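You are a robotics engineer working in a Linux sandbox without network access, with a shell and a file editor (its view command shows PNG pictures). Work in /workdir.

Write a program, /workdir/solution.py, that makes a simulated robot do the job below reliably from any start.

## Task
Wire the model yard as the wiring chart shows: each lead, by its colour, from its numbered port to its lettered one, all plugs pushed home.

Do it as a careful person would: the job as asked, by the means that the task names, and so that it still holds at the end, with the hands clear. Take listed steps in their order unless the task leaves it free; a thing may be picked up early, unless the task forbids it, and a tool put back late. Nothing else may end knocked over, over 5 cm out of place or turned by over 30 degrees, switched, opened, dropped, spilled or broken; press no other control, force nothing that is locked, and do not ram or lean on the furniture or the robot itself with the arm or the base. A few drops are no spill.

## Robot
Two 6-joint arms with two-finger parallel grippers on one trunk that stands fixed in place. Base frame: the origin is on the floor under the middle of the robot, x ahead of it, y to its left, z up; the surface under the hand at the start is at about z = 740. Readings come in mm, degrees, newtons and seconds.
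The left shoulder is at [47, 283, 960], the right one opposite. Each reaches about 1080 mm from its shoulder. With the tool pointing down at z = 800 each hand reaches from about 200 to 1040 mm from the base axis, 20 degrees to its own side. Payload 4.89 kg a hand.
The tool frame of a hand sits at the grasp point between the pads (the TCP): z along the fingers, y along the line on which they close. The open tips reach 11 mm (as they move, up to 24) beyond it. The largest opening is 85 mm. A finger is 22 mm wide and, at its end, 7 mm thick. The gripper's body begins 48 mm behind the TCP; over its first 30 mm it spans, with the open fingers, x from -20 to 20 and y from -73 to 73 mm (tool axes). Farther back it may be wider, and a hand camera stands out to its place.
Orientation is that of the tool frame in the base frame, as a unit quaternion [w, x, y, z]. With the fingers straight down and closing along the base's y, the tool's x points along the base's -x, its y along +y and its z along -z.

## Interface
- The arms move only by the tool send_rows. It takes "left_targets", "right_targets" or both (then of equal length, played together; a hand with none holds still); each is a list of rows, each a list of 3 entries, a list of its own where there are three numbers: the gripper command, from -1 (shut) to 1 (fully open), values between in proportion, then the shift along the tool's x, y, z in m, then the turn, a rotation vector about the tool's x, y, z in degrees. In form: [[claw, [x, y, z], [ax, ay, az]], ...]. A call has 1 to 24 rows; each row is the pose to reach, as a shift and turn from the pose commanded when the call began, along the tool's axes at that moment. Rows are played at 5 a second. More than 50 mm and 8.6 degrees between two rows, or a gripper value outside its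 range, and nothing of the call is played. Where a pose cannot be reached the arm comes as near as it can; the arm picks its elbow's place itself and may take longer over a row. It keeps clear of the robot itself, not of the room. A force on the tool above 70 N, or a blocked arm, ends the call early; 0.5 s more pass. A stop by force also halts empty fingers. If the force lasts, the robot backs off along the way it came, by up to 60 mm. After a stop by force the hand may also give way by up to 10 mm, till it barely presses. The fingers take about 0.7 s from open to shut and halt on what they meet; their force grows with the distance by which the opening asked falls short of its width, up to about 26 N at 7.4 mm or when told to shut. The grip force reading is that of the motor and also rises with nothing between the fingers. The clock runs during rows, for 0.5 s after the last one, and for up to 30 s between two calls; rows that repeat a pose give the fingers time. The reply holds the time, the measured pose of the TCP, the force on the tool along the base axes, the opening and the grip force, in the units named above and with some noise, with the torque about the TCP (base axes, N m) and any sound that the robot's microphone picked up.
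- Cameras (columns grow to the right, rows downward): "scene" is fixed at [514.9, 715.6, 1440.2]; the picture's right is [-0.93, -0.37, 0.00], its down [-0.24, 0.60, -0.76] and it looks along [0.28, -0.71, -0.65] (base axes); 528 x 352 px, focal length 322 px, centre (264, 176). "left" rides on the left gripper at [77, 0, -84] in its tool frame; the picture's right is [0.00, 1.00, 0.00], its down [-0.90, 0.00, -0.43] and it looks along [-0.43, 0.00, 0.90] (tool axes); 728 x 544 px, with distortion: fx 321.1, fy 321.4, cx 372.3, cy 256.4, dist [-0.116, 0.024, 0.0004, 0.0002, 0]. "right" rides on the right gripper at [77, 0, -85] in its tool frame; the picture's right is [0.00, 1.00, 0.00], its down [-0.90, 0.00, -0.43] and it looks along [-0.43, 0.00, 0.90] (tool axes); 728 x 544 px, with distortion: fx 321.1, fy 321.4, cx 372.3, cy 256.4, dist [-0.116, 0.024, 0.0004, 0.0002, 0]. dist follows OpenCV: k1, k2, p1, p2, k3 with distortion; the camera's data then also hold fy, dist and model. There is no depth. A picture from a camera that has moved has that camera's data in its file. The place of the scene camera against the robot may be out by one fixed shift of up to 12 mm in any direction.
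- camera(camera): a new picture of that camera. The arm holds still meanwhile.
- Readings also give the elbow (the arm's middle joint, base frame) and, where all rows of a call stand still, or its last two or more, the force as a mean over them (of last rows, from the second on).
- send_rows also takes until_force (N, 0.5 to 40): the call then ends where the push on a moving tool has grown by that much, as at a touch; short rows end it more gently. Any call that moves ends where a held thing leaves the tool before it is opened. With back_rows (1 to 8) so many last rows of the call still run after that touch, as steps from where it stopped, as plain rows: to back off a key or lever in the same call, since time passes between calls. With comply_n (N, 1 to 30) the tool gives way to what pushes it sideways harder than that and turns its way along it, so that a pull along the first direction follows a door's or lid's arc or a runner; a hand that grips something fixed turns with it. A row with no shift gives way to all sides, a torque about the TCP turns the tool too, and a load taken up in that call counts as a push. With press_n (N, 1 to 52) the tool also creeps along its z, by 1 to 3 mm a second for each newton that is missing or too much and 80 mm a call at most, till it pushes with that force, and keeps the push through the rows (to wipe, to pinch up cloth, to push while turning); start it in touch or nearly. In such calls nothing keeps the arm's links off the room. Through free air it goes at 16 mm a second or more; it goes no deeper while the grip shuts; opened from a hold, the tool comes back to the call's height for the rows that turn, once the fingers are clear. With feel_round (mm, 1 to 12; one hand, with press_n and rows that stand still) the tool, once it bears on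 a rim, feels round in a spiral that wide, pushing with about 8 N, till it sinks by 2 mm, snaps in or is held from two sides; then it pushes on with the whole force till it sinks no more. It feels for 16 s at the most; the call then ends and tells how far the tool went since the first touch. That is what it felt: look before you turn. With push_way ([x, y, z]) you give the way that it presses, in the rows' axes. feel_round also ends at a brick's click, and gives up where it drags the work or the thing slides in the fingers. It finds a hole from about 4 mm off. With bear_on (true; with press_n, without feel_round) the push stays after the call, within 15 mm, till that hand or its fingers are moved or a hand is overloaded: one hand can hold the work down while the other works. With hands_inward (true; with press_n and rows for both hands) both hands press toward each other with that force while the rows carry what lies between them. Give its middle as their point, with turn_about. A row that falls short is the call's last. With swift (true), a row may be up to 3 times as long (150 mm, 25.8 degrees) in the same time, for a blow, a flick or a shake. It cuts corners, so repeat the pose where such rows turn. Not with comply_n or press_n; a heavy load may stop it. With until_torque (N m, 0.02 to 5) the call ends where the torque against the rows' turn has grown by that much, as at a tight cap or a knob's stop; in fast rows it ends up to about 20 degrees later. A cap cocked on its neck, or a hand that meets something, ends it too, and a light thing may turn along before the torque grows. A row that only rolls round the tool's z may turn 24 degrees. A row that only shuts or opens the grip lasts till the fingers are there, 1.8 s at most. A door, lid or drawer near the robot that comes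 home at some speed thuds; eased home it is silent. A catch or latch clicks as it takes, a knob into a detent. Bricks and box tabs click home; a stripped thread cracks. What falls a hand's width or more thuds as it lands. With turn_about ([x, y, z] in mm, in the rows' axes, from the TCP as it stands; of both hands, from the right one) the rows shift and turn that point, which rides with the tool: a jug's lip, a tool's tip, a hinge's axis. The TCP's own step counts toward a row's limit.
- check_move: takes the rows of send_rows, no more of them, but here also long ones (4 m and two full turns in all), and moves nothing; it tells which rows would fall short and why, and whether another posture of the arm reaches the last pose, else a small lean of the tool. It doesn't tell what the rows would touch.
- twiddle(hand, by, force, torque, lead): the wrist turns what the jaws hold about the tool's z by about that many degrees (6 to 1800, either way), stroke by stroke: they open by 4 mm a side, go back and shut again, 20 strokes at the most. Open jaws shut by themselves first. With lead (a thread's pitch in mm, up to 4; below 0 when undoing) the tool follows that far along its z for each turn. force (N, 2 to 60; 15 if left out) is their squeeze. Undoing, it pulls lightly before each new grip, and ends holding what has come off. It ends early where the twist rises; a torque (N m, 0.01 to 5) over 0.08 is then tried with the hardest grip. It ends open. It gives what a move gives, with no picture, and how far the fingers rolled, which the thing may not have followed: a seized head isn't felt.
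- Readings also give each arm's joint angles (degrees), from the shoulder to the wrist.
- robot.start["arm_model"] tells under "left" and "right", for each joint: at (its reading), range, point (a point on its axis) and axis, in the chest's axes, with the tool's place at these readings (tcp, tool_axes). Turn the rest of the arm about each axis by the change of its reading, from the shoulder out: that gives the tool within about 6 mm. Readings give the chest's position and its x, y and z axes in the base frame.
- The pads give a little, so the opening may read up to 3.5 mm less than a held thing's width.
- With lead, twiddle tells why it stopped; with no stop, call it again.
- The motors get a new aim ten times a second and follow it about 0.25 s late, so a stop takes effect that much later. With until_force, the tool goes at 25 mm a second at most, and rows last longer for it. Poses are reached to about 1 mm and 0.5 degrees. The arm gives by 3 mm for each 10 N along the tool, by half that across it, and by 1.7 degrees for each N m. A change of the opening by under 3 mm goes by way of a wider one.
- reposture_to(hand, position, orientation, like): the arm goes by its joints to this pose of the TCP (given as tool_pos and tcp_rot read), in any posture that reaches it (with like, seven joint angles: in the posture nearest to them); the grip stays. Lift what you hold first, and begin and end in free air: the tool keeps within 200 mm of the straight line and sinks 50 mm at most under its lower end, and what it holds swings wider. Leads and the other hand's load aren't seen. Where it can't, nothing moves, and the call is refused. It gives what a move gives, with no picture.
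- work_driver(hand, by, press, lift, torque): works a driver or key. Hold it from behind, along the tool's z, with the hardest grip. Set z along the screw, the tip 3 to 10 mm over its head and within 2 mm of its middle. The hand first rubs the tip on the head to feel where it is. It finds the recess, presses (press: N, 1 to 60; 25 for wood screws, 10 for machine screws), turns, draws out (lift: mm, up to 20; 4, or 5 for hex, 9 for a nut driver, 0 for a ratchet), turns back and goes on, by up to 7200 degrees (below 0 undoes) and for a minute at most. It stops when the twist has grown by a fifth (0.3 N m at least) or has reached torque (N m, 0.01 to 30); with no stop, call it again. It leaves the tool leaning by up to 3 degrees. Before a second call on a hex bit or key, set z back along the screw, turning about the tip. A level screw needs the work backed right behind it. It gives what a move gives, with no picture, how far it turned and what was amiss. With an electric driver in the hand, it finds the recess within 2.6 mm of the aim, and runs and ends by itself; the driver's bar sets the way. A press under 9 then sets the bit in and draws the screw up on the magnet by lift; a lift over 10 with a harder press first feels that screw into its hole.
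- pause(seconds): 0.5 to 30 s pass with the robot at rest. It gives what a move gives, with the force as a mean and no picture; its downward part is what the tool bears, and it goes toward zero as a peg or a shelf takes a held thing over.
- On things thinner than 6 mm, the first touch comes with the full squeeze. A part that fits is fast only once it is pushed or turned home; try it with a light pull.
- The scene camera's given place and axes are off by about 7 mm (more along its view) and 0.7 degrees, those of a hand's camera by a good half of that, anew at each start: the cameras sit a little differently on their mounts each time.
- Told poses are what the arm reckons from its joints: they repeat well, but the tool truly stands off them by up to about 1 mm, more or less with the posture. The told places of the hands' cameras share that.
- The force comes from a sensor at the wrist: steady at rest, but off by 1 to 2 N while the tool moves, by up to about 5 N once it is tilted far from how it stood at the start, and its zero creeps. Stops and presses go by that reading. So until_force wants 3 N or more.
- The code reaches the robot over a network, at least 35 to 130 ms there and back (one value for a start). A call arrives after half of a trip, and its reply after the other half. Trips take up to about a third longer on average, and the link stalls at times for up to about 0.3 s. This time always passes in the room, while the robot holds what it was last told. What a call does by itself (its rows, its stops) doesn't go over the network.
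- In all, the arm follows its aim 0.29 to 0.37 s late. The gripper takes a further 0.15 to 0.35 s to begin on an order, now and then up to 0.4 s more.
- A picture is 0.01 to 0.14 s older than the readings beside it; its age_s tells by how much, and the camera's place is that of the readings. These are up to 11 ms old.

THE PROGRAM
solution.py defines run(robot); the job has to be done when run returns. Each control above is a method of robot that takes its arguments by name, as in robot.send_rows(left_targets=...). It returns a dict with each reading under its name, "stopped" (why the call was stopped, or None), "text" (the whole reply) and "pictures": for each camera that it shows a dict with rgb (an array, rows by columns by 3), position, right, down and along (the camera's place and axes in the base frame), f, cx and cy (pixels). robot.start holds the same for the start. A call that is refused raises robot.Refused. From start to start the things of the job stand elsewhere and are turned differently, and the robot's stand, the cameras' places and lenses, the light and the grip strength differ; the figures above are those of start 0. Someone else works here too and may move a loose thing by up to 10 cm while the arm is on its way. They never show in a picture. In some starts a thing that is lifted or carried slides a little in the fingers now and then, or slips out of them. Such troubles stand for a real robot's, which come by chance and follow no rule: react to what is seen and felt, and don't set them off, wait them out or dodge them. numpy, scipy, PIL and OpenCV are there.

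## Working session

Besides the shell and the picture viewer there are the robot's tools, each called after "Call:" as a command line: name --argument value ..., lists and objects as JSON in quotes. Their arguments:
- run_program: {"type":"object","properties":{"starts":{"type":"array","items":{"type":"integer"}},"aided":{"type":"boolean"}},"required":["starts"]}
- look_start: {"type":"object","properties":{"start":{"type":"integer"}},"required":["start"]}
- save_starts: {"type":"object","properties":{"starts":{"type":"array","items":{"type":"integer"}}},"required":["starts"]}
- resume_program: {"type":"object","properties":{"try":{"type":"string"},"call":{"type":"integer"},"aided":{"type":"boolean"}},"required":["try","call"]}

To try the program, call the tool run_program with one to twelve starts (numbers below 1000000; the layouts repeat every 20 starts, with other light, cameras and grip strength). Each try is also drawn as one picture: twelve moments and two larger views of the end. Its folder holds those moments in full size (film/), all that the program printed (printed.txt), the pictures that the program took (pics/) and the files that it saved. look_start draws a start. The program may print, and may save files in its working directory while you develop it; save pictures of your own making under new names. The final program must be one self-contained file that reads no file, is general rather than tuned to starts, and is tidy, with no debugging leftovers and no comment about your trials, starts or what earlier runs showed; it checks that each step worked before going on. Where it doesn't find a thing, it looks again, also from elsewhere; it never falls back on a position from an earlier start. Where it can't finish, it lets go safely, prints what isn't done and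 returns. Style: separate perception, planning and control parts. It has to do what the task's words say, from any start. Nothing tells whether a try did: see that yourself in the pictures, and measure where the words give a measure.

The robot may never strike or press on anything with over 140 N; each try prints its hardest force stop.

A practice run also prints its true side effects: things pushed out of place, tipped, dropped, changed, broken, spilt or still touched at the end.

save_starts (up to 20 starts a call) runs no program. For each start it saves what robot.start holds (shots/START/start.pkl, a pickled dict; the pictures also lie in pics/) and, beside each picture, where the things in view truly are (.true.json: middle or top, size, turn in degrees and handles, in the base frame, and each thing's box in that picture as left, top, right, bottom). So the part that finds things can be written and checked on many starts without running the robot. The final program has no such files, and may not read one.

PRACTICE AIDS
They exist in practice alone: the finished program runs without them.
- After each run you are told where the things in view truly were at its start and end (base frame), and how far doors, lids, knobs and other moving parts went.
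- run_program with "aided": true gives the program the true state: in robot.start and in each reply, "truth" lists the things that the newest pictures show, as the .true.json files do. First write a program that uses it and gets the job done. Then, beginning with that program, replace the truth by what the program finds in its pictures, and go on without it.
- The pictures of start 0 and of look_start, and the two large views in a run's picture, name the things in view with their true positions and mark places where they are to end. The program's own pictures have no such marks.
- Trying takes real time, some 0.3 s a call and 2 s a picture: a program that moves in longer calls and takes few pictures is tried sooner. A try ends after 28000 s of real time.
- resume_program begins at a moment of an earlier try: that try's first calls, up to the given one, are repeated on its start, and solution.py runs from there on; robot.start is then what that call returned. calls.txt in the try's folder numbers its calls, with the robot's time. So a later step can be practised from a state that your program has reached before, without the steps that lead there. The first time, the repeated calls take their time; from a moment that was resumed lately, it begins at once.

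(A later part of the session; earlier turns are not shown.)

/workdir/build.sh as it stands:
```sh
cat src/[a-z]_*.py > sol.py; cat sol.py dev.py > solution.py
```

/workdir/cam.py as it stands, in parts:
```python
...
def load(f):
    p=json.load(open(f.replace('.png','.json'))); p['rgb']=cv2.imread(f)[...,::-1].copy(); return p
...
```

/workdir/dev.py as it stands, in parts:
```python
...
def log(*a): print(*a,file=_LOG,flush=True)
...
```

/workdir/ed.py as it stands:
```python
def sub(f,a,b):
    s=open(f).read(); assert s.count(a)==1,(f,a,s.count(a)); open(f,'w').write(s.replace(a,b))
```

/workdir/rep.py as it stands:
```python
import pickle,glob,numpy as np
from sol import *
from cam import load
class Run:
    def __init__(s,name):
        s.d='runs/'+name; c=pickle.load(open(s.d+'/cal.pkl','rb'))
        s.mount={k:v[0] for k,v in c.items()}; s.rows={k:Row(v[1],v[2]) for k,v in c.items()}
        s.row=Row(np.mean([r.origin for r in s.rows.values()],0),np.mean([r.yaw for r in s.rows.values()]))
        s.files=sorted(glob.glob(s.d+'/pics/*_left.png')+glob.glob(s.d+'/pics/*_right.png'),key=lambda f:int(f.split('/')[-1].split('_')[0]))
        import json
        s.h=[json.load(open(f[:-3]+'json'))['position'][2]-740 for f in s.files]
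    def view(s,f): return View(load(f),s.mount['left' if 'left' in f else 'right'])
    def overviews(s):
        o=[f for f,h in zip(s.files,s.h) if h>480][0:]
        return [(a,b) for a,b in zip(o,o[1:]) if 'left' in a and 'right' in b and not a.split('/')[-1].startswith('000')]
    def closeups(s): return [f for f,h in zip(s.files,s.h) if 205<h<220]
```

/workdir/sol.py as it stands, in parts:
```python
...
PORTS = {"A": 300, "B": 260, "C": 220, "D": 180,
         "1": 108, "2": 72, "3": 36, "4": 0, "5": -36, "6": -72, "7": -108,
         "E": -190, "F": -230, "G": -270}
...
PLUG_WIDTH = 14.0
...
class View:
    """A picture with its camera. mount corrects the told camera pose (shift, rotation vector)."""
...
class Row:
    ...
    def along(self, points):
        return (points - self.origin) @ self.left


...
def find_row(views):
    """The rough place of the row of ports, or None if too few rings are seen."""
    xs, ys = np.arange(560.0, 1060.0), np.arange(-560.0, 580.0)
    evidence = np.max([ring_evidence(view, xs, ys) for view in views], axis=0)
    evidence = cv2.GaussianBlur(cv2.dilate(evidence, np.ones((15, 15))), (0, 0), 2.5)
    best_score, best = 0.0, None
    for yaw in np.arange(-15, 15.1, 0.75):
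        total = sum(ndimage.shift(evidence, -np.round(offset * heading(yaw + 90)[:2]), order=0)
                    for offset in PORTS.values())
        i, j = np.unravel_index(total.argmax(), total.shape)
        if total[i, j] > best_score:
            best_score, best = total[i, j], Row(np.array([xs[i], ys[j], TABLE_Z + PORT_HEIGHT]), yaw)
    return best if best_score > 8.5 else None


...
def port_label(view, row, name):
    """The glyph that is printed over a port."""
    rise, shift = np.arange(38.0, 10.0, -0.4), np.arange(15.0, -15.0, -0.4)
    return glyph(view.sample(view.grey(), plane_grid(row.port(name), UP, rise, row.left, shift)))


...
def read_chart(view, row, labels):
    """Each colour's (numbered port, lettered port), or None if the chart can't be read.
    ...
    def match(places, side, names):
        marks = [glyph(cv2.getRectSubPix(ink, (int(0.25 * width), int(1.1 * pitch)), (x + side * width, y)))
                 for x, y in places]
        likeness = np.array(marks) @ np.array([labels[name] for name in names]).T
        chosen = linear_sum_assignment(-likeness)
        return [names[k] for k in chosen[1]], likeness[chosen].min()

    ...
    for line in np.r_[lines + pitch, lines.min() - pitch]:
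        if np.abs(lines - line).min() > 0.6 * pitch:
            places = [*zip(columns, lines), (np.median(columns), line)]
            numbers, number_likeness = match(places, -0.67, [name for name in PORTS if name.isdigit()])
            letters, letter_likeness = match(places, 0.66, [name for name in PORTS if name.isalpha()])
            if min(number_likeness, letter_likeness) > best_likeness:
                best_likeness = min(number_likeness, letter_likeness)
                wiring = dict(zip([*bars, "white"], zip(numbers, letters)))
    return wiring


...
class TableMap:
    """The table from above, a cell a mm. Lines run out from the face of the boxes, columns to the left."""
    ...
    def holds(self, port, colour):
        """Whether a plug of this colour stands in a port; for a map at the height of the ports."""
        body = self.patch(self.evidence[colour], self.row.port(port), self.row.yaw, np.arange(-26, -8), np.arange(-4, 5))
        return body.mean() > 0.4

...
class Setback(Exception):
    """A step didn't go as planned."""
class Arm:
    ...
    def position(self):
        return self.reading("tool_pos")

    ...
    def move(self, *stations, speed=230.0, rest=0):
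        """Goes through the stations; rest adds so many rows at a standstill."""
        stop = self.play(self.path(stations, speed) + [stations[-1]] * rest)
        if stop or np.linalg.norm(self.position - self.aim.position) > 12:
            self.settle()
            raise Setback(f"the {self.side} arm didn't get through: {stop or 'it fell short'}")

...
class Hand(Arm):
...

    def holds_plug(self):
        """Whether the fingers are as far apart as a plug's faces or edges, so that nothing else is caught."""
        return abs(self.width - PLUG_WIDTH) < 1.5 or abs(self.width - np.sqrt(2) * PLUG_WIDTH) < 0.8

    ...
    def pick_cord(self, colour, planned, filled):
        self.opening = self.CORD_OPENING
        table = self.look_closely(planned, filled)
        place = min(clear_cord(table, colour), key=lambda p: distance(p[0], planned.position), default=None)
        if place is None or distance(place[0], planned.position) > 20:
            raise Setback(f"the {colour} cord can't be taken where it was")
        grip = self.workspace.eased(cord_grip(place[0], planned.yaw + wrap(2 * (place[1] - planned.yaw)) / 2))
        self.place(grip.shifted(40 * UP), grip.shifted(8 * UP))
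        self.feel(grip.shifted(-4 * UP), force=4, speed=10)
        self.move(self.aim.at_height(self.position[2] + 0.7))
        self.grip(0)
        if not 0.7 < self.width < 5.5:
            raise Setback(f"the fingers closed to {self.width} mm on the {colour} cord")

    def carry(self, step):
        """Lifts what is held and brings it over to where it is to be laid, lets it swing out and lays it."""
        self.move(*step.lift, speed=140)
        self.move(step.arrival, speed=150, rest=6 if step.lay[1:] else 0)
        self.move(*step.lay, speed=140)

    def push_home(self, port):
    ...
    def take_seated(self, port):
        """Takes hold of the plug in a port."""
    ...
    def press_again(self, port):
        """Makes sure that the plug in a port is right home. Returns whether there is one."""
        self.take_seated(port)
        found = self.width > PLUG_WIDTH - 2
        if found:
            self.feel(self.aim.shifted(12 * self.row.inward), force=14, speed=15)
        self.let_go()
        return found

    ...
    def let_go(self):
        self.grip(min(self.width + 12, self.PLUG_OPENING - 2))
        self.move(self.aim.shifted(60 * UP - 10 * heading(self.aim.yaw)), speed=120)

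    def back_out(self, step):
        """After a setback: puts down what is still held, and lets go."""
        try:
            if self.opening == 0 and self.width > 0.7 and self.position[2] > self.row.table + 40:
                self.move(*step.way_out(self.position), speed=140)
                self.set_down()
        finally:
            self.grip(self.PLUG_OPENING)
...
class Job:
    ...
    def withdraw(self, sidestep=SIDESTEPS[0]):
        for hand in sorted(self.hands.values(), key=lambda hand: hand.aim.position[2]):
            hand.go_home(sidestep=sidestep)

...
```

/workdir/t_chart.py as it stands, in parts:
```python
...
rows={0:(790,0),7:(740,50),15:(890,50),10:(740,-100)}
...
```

```bash
cd /workdir; grep -n -E "STEP|LET GO" runs/014_start162/log.txt | cut -c1-90; awk '/STEP/{s=NR} {a[NR]=$0} END{for(i=s;i<s+22;i++)print a[i]}' runs/014_start162/log.txt | cut -c1-260; python -c "
import pickle;s=pickle.load(open('shots/0/start.pkl','rb'));print(s['arm_model']['left'])"
```

```text
4:STEP 1 L purple plug (56,91) y-28 c1.1 -> (425,215) (425,-209)
8:LET GO at [ 466.1 -241.4 1012.5]
13:STEP 2 L green plug (118,93) y-20 c1.5 -> (425,425) (425,1)
20:STEP 3 L blue plug (112,290) y22 c0.0 -> (314,336) 2
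27:STEP 4 L blue plug (307,327) y124 c0.0 -> A
36:STEP 5 R orange plug (71,31) y0 c2.0 -> (365,-335) (365,89)
43:STEP 6 R yellow plug (30,-394) y-24 c0.1 -> (355,241) 3
47:LET GO at [ 532.2  105.7 1248.2]
STEP 6 R yellow plug (30,-394) y-24 c0.1 -> (355,241) 3
   146 right 290.9 [858.8, -491.3, 769.9] F [1.4, -0.4, 5.5] w 14.0 None []
   147 right 296.5 [739.7, -314.7, 1255.3] F [0.2, 0.3, -0.5] w 14.0 None []
   148 right 300.6 [532.2, 105.7, 1248.2] F [-0.2, -0.2, 0.1] w 14.0 None []
LET GO at [ 532.2  105.7 1248.2]
   149 right 302.3 [532.2, 105.8, 1248.1] F [0.3, 0.2, 0.2] w 30.1 None ['heard: thud']
   150 right 304.3 [532.2, 105.8, 1248.1] F [0.0, 0.0, 0.1] w 0.0 None []
   151 right 305.4 [532.2, 105.8, 1248.1] F [-0.2, 0.2, 0.2] w 0.0 None []
SETBACK test: let go
SETBACK the left arm didn't get through: it fell short
SETBACK the left arm didn't get through: it fell short
SETBACK the left arm didn't get through: it fell short
SETBACK the left arm didn't get through: it fell short
SETBACK the left arm didn't get through: it fell short
SETBACK the left arm didn't get through: it fell short
SETBACK the left arm didn't get through: it fell short
SETBACK the left arm didn't get through: it fell short
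SETBACK the left arm didn't get through: it fell short
SETBACK the left arm didn't get through: it fell short
SETBACK the left arm didn't get through: it fell short
SETBACK the left arm didn't get through: it fell short
SETBACK the left arm didn't get through: it fell short
{'at': [5.51, -4.02, 0.0, 99.44, 95.44, 89.99, 5.51], 'range': [[-170.0, 170.0], [-95.0, 112.0], [0.0, 0.0], [2.0, 164.0], [-66.0, 273.0], [-170.0, 170.0], [-175.0, 175.0]], 'point': [[60.0, 420.0, 0.0], [46.7, 282.6, 0.0], [46.7, 282.6, 0.0], [29.7, 415.9, 424.0], [418.1, 378.4, 387.0], [405.9, 252.0, 387.0], [505.5, 242.4, 287.0]], 'axis': [[0.0, 0.0, -1.0], [0.0961, 0.9954, 0.0], [0.0, 0.0, 0.0], [0.0961, 0.9954, 0.0], [-0.0961, -0.9954, 0.0], [0.9954, -0.0961, 0.0004], [-0.0004, 0.0002, 1.0]], 'slides': [False, False, False, False, False, False, False], 'tcp': [505.5, 242.4, 145.0], 'tool_axes': [[-1.0, 0.0, -0.0004], [0.0, 1.0, -0.0002], [0.0004, -0.0002, -1.0]]}
```

View /workdir/runs/014_start162/film.png

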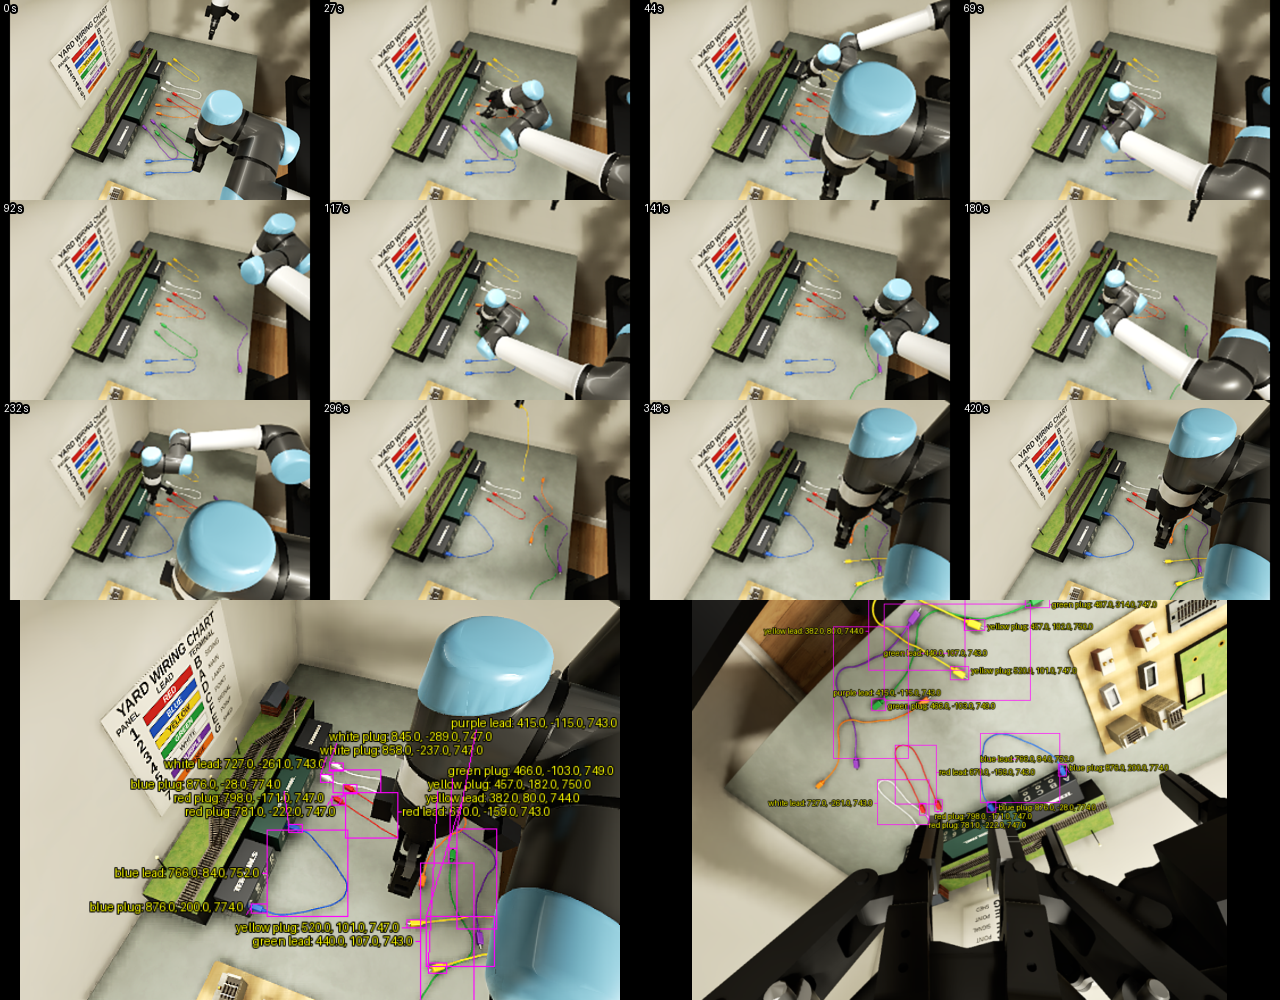

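```bash
cd /workdir && python - <<'E'
from ed import sub
sub('src/p_job.py','''        for hand in sorted(self.hands.values(), key=lambda hand: hand.aim.position[2]):
''','''        """Sends the hands home, first the one that has gone farthest to the other's side."""
        for hand in sorted(self.hands.values(), key=lambda hand: hand.sign * self.row.along(hand.position)):
''')
sub('src/n_skills.py','''        self.take_seated(port)
        if not self.holds_plug():
            raise Setback(f"the fingers closed to {self.width} mm on the plug in port {port}")
''','''        self.take_seated(port)
        if self.width > PLUG_WIDTH and not self.holds_plug():
            self.let_go()
            raise Setback(f"the fingers caught more than the plug in port {port}")
''')
sub('src/n_skills.py','''        self.move(*step.lift, speed=140)
''','''        self.move(*step.lift, speed=140)
        if not self.holds_something():
            raise Setback(f"the {step.colour} lead hasn't come along")
''')
sub('src/n_skills.py','''    def holds_plug(self):
''','''    def holds_something(self):
        return self.opening == 0 and self.width > 0.7

    def holds_plug(self):
''')
sub('src/n_skills.py','if self.opening == 0 and self.width > 0.7 and self.position','if self.holds_something() and self.position')
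sub('src/n_skills.py','if not 0.7 < self.width < 5.5:','if not self.holds_something() or self.width > 5.5:')
E
sh build.sh; python snaps.py 014 | cut -c1-150; cat t_chart.py; cat > margins.py <<'E'
from rep import *
import sol,sys,json
wiring={'red': ('1', 'B'), 'orange': ('7', 'G'), 'yellow': ('3', 'D'), 'green': ('4', 'C'), 'blue': ('2', 'A'), 'purple': ('6', 'E'), 'white': ('5', 'F')}
col={p:c for c,v in wiring.items() for p in v}
src=open('sol.py').read()
ns={}; exec(src.replace("    return wiring\n","    return wiring,best_likeness\n").replace("return best if best_score > 8.5 else None","return best_score").replace("return body.mean() > 0.4","return body.mean()"),sol.__dict__)
for d in sorted(glob.glob('runs/0*_start*')):
    if int(d[5:8])<8 or d[5:8]=='012': continue
    r=Run(d[5:]); F=[f for f in r.files if not f.split('/')[-1].startswith('000')]
    score=sol.find_row([sol.View(load(f)) for f in F[:2]])
    labels={}
    for s,f in(('left',F[7]),('right',F[13])):
        sg=1 if s=='left' else -1
        labels.update({n:sol.port_label(r.view(f),r.rows[s],n) for n,a in PORTS.items() if sg*a>=0})
    w,l=sol.read_chart(r.view(F[14]),r.rows['right'],labels)
    ins=[f for f,h in zip(r.files,r.h) if 278<h<292 and f in F[20:]][-2:]
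    vals={}
    for f in ins:
        s='left' if 'left' in f else 'right'; sg=1 if s=='left' else -1
        m=sol.TableMap([r.view(f)],r.rows[s],outs=(0,150),alongs=(-340,340),height=36)
        vals.update({p:float(m.holds(p,col[p])) for p in PORTS if sg*(PORTS[p]+1)>0})
    mis=[float(x.split()[1]) for x in open(d+'/log.txt') if x.startswith('misfit')]
    print(d[5:],'row %.1f'%score,'mis',mis,'chart',w==wiring,'%.2f'%l,'holds',sorted((round(v,2),p) for p,v in vals.items())[:2],flush=True)
E
python margins.py
```

```text
014_start162  l n2 z0 23.0 z1 23.4 dFz +0.9 x -20.3 | sd 0.5 portz 772.8
014_start163  l n7 z0 23.0 z1 23.1 dFz +1.4 x -19.6 | sd 0.8 portz 772.6  r n7 z0 23.3 z1 22.3 dFz +1.2 x -18.2 | sd 0.4 portz 772.4
014_start167  l n8 z0 23.1 z1 22.9 dFz +2.0 x -17.9 | sd 0.7 portz 772.2  r n6 z0 22.9 z1 22.7 dFz +1.2 x -17.5 | sd 0.3 portz 772.8
014_start170  l n4 z0 23.8 z1 24.4 dFz +3.2 x -18.0 | sd 0.7 portz 772.9  r n11 z0 24.2 z1 24.5 dFz +2.8 x -18.0 | sd 1.1 portz 772.3
014_start172  l n8 z0 23.1 z1 22.6 dFz +1.7 x -17.8 | sd 0.4 portz 771.8  r n6 z0 23.2 z1 22.7 dFz +0.7 x -19.1 | sd 0.4 portz 772.8
014_start179  l n9 z0 23.1 z1 22.9 dFz +1.2 x -19.8 | sd 0.4 portz 773.5  r n5 z0 23.1 z1 22.8 dFz +2.1 x -18.6 | sd 0.3 portz 773.7
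import glob, sol as S
from sol import *
from cam import load
from mont import mont
np.set_printoptions(precision=2,suppress=True,linewidth=170)
rows={0:(790,0),7:(740,50),15:(890,50),10:(740,-100)}
L={}
for st,(x,y) in rows.items():
  labels={}
  for side in('left','right'):
    fs=sorted(glob.glob(f'runs/003_start{st}/pics/*{side}.png'))[2:8]
    pics=[load(f) for f in fs]
    m,row,mis=calibrate(pics,Row(np.array([x,y,773.]),0))
    for n,a in PORTS.items():
        if (a>=0)==(side=='left'): labels[n]=port_label(View(pics[-1],m),row,n)
  L[st]=labels
mont([np.dstack([(255*ramp(g.reshape(24,24),g.min(),g.max())).astype('u1')]*3) for l in L.values() for g in l.values()],'v/a.png',14,3)
og=S.linear_sum_assignment
def spy(c):
    r=og(c); best=-c[r]; d=-c.copy(); d[r]=-1; print('   ',best,(best-d.max(1)).min().round(2)); return r
S.linear_sum_assignment=spy
for k,s in enumerate((21,22,24,25,30,36,37,39)):
    t=open(f'runs/005_start{s}/printed.txt').read().split('[')[1].split(']')[0]
    row=Row(np.array(eval('['+t+']')),0)
    print(s,read_chart(View(load(f'runs/005_start{s}/pics/017_right.png')),row,list(L.values())[k%4]))
008_start80 row 14.0 mis [0.17, 0.09] chart True 0.96 holds [(0.97, '5'), (1.0, '1')]
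008_start81 row 14.0 mis [0.21, 0.17] chart True 0.95 holds [(0.98, 'A'), (0.99, '5')]
008_start84 row 11.4 mis [0.2, 0.14] chart True 0.97 holds [(1.0, '1'), (1.0, '2')]
008_start97 row 14.0 mis [0.26, 0.11] chart True 0.98 holds [(1.0, '1'), (1.0, '2')]
009_start100 row 13.0 mis [0.17, 0.12] chart True 0.96 holds [(0.99, '5'), (1.0, '1')]
009_start102 row 12.0 mis [0.14, 0.1] chart True 0.98 holds []
009_start105 row 11.0 mis [0.17, 0.16] chart True 0.95 holds [(0.98, '5'), (1.0, '1')]
009_start113 row 14.0 mis [0.1, 0.1] chart True 0.98 holds [(0.98, 'A'), (1.0, '1')]
009_start117 row 14.0 mis [0.16, 0.13] chart True 0.97 holds [(1.0, '1'), (1.0, '2')]
009_start120 row 13.9 mis [0.13, 0.13] chart True 0.96 holds [(1.0, '1'), (1.0, '2')]
010_start122 row 12.0 mis [0.16, 0.16] chart True 0.95 holds [(0.98, '5'), (1.0, '1')]
010_start123 row 10.9 mis [0.17, 0.24] chart True 0.97 holds [(1.0, '1'), (1.0, '2')]
010_start126 row 13.9 mis [0.24, 0.13] chart True 0.96 holds [(1.0, '1'), (1.0, '2')]
010_start127 row 13.9 mis [0.13, 0.13] chart True 0.97 holds [(0.94, '5'), (0.98, 'A')]
010_start128 row 14.0 mis [0.18, 0.11] chart True 0.97 holds [(1.0, '1'), (1.0, '2')]
010_start129 row 12.0 mis [0.18, 0.15] chart True 0.96 holds [(1.0, '1'), (1.0, '2')]
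011_start130 row 14.0 mis [0.14, 0.17] chart True 0.94 holds [(0.99, '5'), (1.0, '1')]
011_start131 row 11.9 mis [0.09, 0.08] chart True 0.96 holds [(1.0, '1'), (1.0, '2')]
011_start132 row 13.5 mis [0.1, 0.13] chart True 0.96 holds [(0.97, '5'), (1.0, '1')]
011_start134 row 11.5 mis [0.24, 0.16] chart True 0.96 holds [(1.0, '1'), (1.0, '2')]
011_start135 row 9.7 mis [0.24, 0.19] chart True 0.98 holds [(0.98, '5'), (1.0, '1')]
011_start136 row 14.0 mis [0.14, 0.18] chart True 0.96 holds [(0.99, 'A'), (1.0, '1')]
011_start138 row 13.0 mis [0.12, 0.09] chart True 0.96 holds [(0.99, '5'), (1.0, '1')]
011_start139 row 14.0 mis [0.12, 0.1] chart True 0.95 holds [(0.99, '5'), (1.0, '1')]
013_start140 row 14.0 mis [0.17, 0.11] chart True 0.95 holds [(0.99, 'A'), (1.0, '1')]
013_start141 row 13.7 mis [0.11, 0.15] chart True 0.96 holds [(1.0, '1'), (1.0, '2')]
013_start144 row 11.0 mis [0.1, 0.09] chart True 0.95 holds [(0.99, '5'), (1.0, '1')]
013_start145 row 13.0 mis [0.14, 0.14] chart True 0.97 holds [(1.0, '1'), (1.0, '2')]
013_start151 row 11.0 mis [0.28, 0.18] chart True 0.95 holds [(0.99, 'B'), (1.0, '1')]
013_start153 row 12.8 mis [0.17, 0.2] chart True 0.94 holds [(0.96, '5'), (1.0, '1')]
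013_start157 row 14.0 mis [0.18, 0.11] chart True 0.98 holds [(0.97, 'B'), (0.99, '5')]
013_start158 row 14.0 mis [0.17, 0.16] chart True 0.96 holds [(0.99, 'C'), (1.0, '1')]
014_start162 row 12.0 mis [0.15, 0.16] chart True 0.98 holds []
014_start163 row 11.0 mis [0.14, 0.18] chart True 0.96 holds [(1.0, '1'), (1.0, '2')]
014_start167 row 14.0 mis [0.14, 0.08] chart True 0.97 holds [(0.95, '5'), (1.0, '1')]
014_start170 row 14.0 mis [0.12, 0.12] chart True 0.97 holds [(0.91, '5'), (1.0, '1')]
014_start172 row 13.9 mis [0.09, 0.11] chart True 0.97 holds [(0.98, '5'), (0.98, 'B')]
014_start179 row 13.9 mis [0.09, 0.15] chart True 0.96 holds [(1.0, '1'), (1.0, '2')]
```

```bash
cd /workdir && cat > hang.py <<'E'
import glob,re,sys,pickle
import numpy as np
A=[]
for f in sorted(sum((glob.glob(f'runs/{n}_start*/log.txt') for n in sys.argv[1:]),[])):
    c=pickle.load(open(f[:-7]+'cal.pkl','rb')); B=[]
    for s in open(f).read().split('STEP ')[1:]:
        R=[]
        for l in s.splitlines()[1:]:
            m=re.match(r"\s+(\d+) (left|right) [\d.]+ \[(.*?)\] F \[(.*?)\] w ([\d.]+) (\w+)(.*)",l)
            if m and float(m[5])<15: R.append((m[2],np.array(eval(m[3])),np.array(eval(m[4])),'snap' in m[7],m[6]))
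        k=[i for i,r in enumerate(R) if r[3]]
        if not k or 'from' in s.splitlines()[0]: continue
        k=k[0]; side=R[0][0]; pz=c[side][1][2]
        B.append((R[0][1][2]-(pz-33+27.5),R[0][2][2]-R[1][2][2],R[k-1][1][2]-pz-20.5,R[k][1][2]-pz-20.5,R[k][2][2]-R[k-1][2][2],sum(r[4]=='TOUCH' for r in R[:k])))
    if B: print(f[5:-8],'pick %+.1f Fz %.1f | aim %+.1f end %+.1f dF %+.1f misses %.2f'%tuple(np.mean(B,0))); A+=B
A=np.array(A)
for lo,hi in((-3,0),(0,.7),(.7,1.4),(1.4,2.1),(2.1,2.8),(2.8,6)):
    m=(A[:,0]>=lo)&(A[:,0]<hi)
    if m.any(): print(lo,hi,m.sum(),A[m].mean(0).round(2))
E
python hang.py 013 014; sed -n '/STEP 1 /,/STEP 5/p' runs/014_start170/log.txt | cut -c1-100 | head -60
```

```text
013_start140 pick +0.9 Fz 5.4 | aim +1.3 end +1.8 dF +3.2 misses 0.00
013_start141 pick +0.9 Fz 5.3 | aim +1.2 end +2.1 dF +3.9 misses 0.06
013_start144 pick +0.0 Fz 3.4 | aim +1.3 end +1.3 dF +2.4 misses 0.00
013_start145 pick +0.7 Fz 4.8 | aim +1.2 end +1.7 dF +3.0 misses 0.00
013_start151 pick +0.5 Fz 5.0 | aim +1.3 end +1.9 dF +3.0 misses 0.00
013_start153 pick +0.8 Fz 5.4 | aim +1.1 end +1.8 dF +3.3 misses 0.00
013_start157 pick +0.8 Fz 5.6 | aim +1.2 end +1.9 dF +3.1 misses 0.00
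013_start158 pick +2.0 Fz 8.0 | aim +2.4 end +3.2 dF +3.3 misses 0.36
014_start162 pick +1.8 Fz 5.8 | aim +2.5 end +2.9 dF +0.9 misses 0.00
014_start163 pick +0.9 Fz 5.5 | aim +2.6 end +2.2 dF +1.3 misses 0.00
014_start167 pick +1.0 Fz 6.0 | aim +2.5 end +2.3 dF +1.7 misses 0.00
014_start170 pick +2.8 Fz 10.0 | aim +3.6 end +4.0 dF +2.9 misses 0.33
014_start172 pick +1.0 Fz 5.7 | aim +2.6 end +2.2 dF +1.3 misses 0.00
014_start179 pick +0.8 Fz 5.4 | aim +2.6 end +2.4 dF +1.5 misses 0.00
-3 0 17 [-0.23  3.78  1.2   1.14  2.15  0.  ]
0 0.7 60 [0.38 4.81 1.66 1.67 2.32 0.  ]
0.7 1.4 67 [1.04 5.84 1.81 2.17 2.62 0.  ]
1.4 2.1 23 [1.69 6.61 1.98 2.84 3.25 0.04]
2.1 2.8 9 [2.39 7.9  2.99 3.63 3.18 0.33]
2.8 6 13 [ 3.37 10.28  3.84  4.44  2.96  0.54]
STEP 1 R red plug (150,-89) y2 c1.3 -> (395,-215) (395,209) b0.30
   46 right 77.5 [590.9, -189.9, 770.8] F [-1.0, 0.0, 11.1] w 14.0 None []
   47 right 82.4 [628.6, -237.9, 1254.2] F [0.0, 0.4, -0.7] w 14.0 None []
   48 right 86.9 [343.8, -315.0, 1253.4] F [0.3, -0.1, -0.1] w 14.0 None []
   49 right 92.4 [344.0, 99.6, 853.8] F [0.2, -0.5, 0.2] w 14.0 None []
   50 right 93.7 [344.4, 108.5, 786.3] F [0.4, 0.1, 0.1] w 14.0 None []
   51 right 95.6 [344.8, 108.5, 770.9] F [0.1, -0.6, 1.7] w 14.0 TOUCH []
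STEP 2 R orange plug (61,21) y4 c2.1 -> (395,-5) (395,419)
   68 right 126.3 [678.0, -81.8, 771.2] F [-1.4, -0.5, 11.6] w 14.0 None []
   69 right 131.2 [687.5, -131.5, 1254.6] F [0.5, 0.6, -0.5] w 14.0 None []
   70 right 135.8 [343.6, -105.0, 1253.5] F [0.1, -0.1, -0.1] w 14.0 None []
   71 right 141.2 [342.0, 309.1, 852.2] F [-0.2, -0.6, 0.2] w 14.0 None []
   72 right 142.6 [342.4, 318.0, 784.8] F [0.1, -0.9, 0.5] w 14.0 None []
   73 right 144.3 [342.1, 317.7, 771.2] F [0.1, 0.1, 1.0] w 14.0 TOUCH []
STEP 3 R white plug (138,-227) y-26 c0.0 -> (314,34) F
   90 right 173.8 [600.6, -328.4, 768.9] F [-0.5, 0.3, 7.8] w 14.0 None []
   91 right 178.4 [631.4, -268.9, 1254.2] F [0.3, -0.1, 0.0] w 14.0 None []
   92 right 182.6 [424.1, -66.3, 1254.1] F [0.7, 0.2, 0.0] w 14.0 None []
   93 right 188.1 [688.9, -328.9, 840.0] F [0.7, 0.0, 0.4] w 14.0 None []
   94 right 190.0 [702.9, -330.8, 795.6] F [0.6, 0.4, 0.5] w 14.0 None []
   95 right 192.5 [719.5, -330.6, 796.2] F [-18.0, -0.6, 3.7] w 14.0 None ['heard: snap']
STEP 4 R white plug (309,24) y128 c0.0 -> 5
   110 right 219.6 [429.7, -74.8, 769.5] F [-1.9, -1.8, 11.6] w 14.0 None []
   111 right 222.1 [519.4, -93.9, 838.9] F [-1.0, -0.6, 0.1] w 14.0 None []
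LET GO at [519.4 -93.9 838.9]
   113 right 225.9 [519.4, -93.9, 838.8] F [-0.3, -0.6, -0.2] w 0.0 None []
   114 right 226.9 [519.4, -93.9, 838.8] F [-0.4, -0.7, 0.1] w 0.0 None []
SETBACK test: let go
STEP 5 R white plug (214,12) y84 c0.0 -> 5
```

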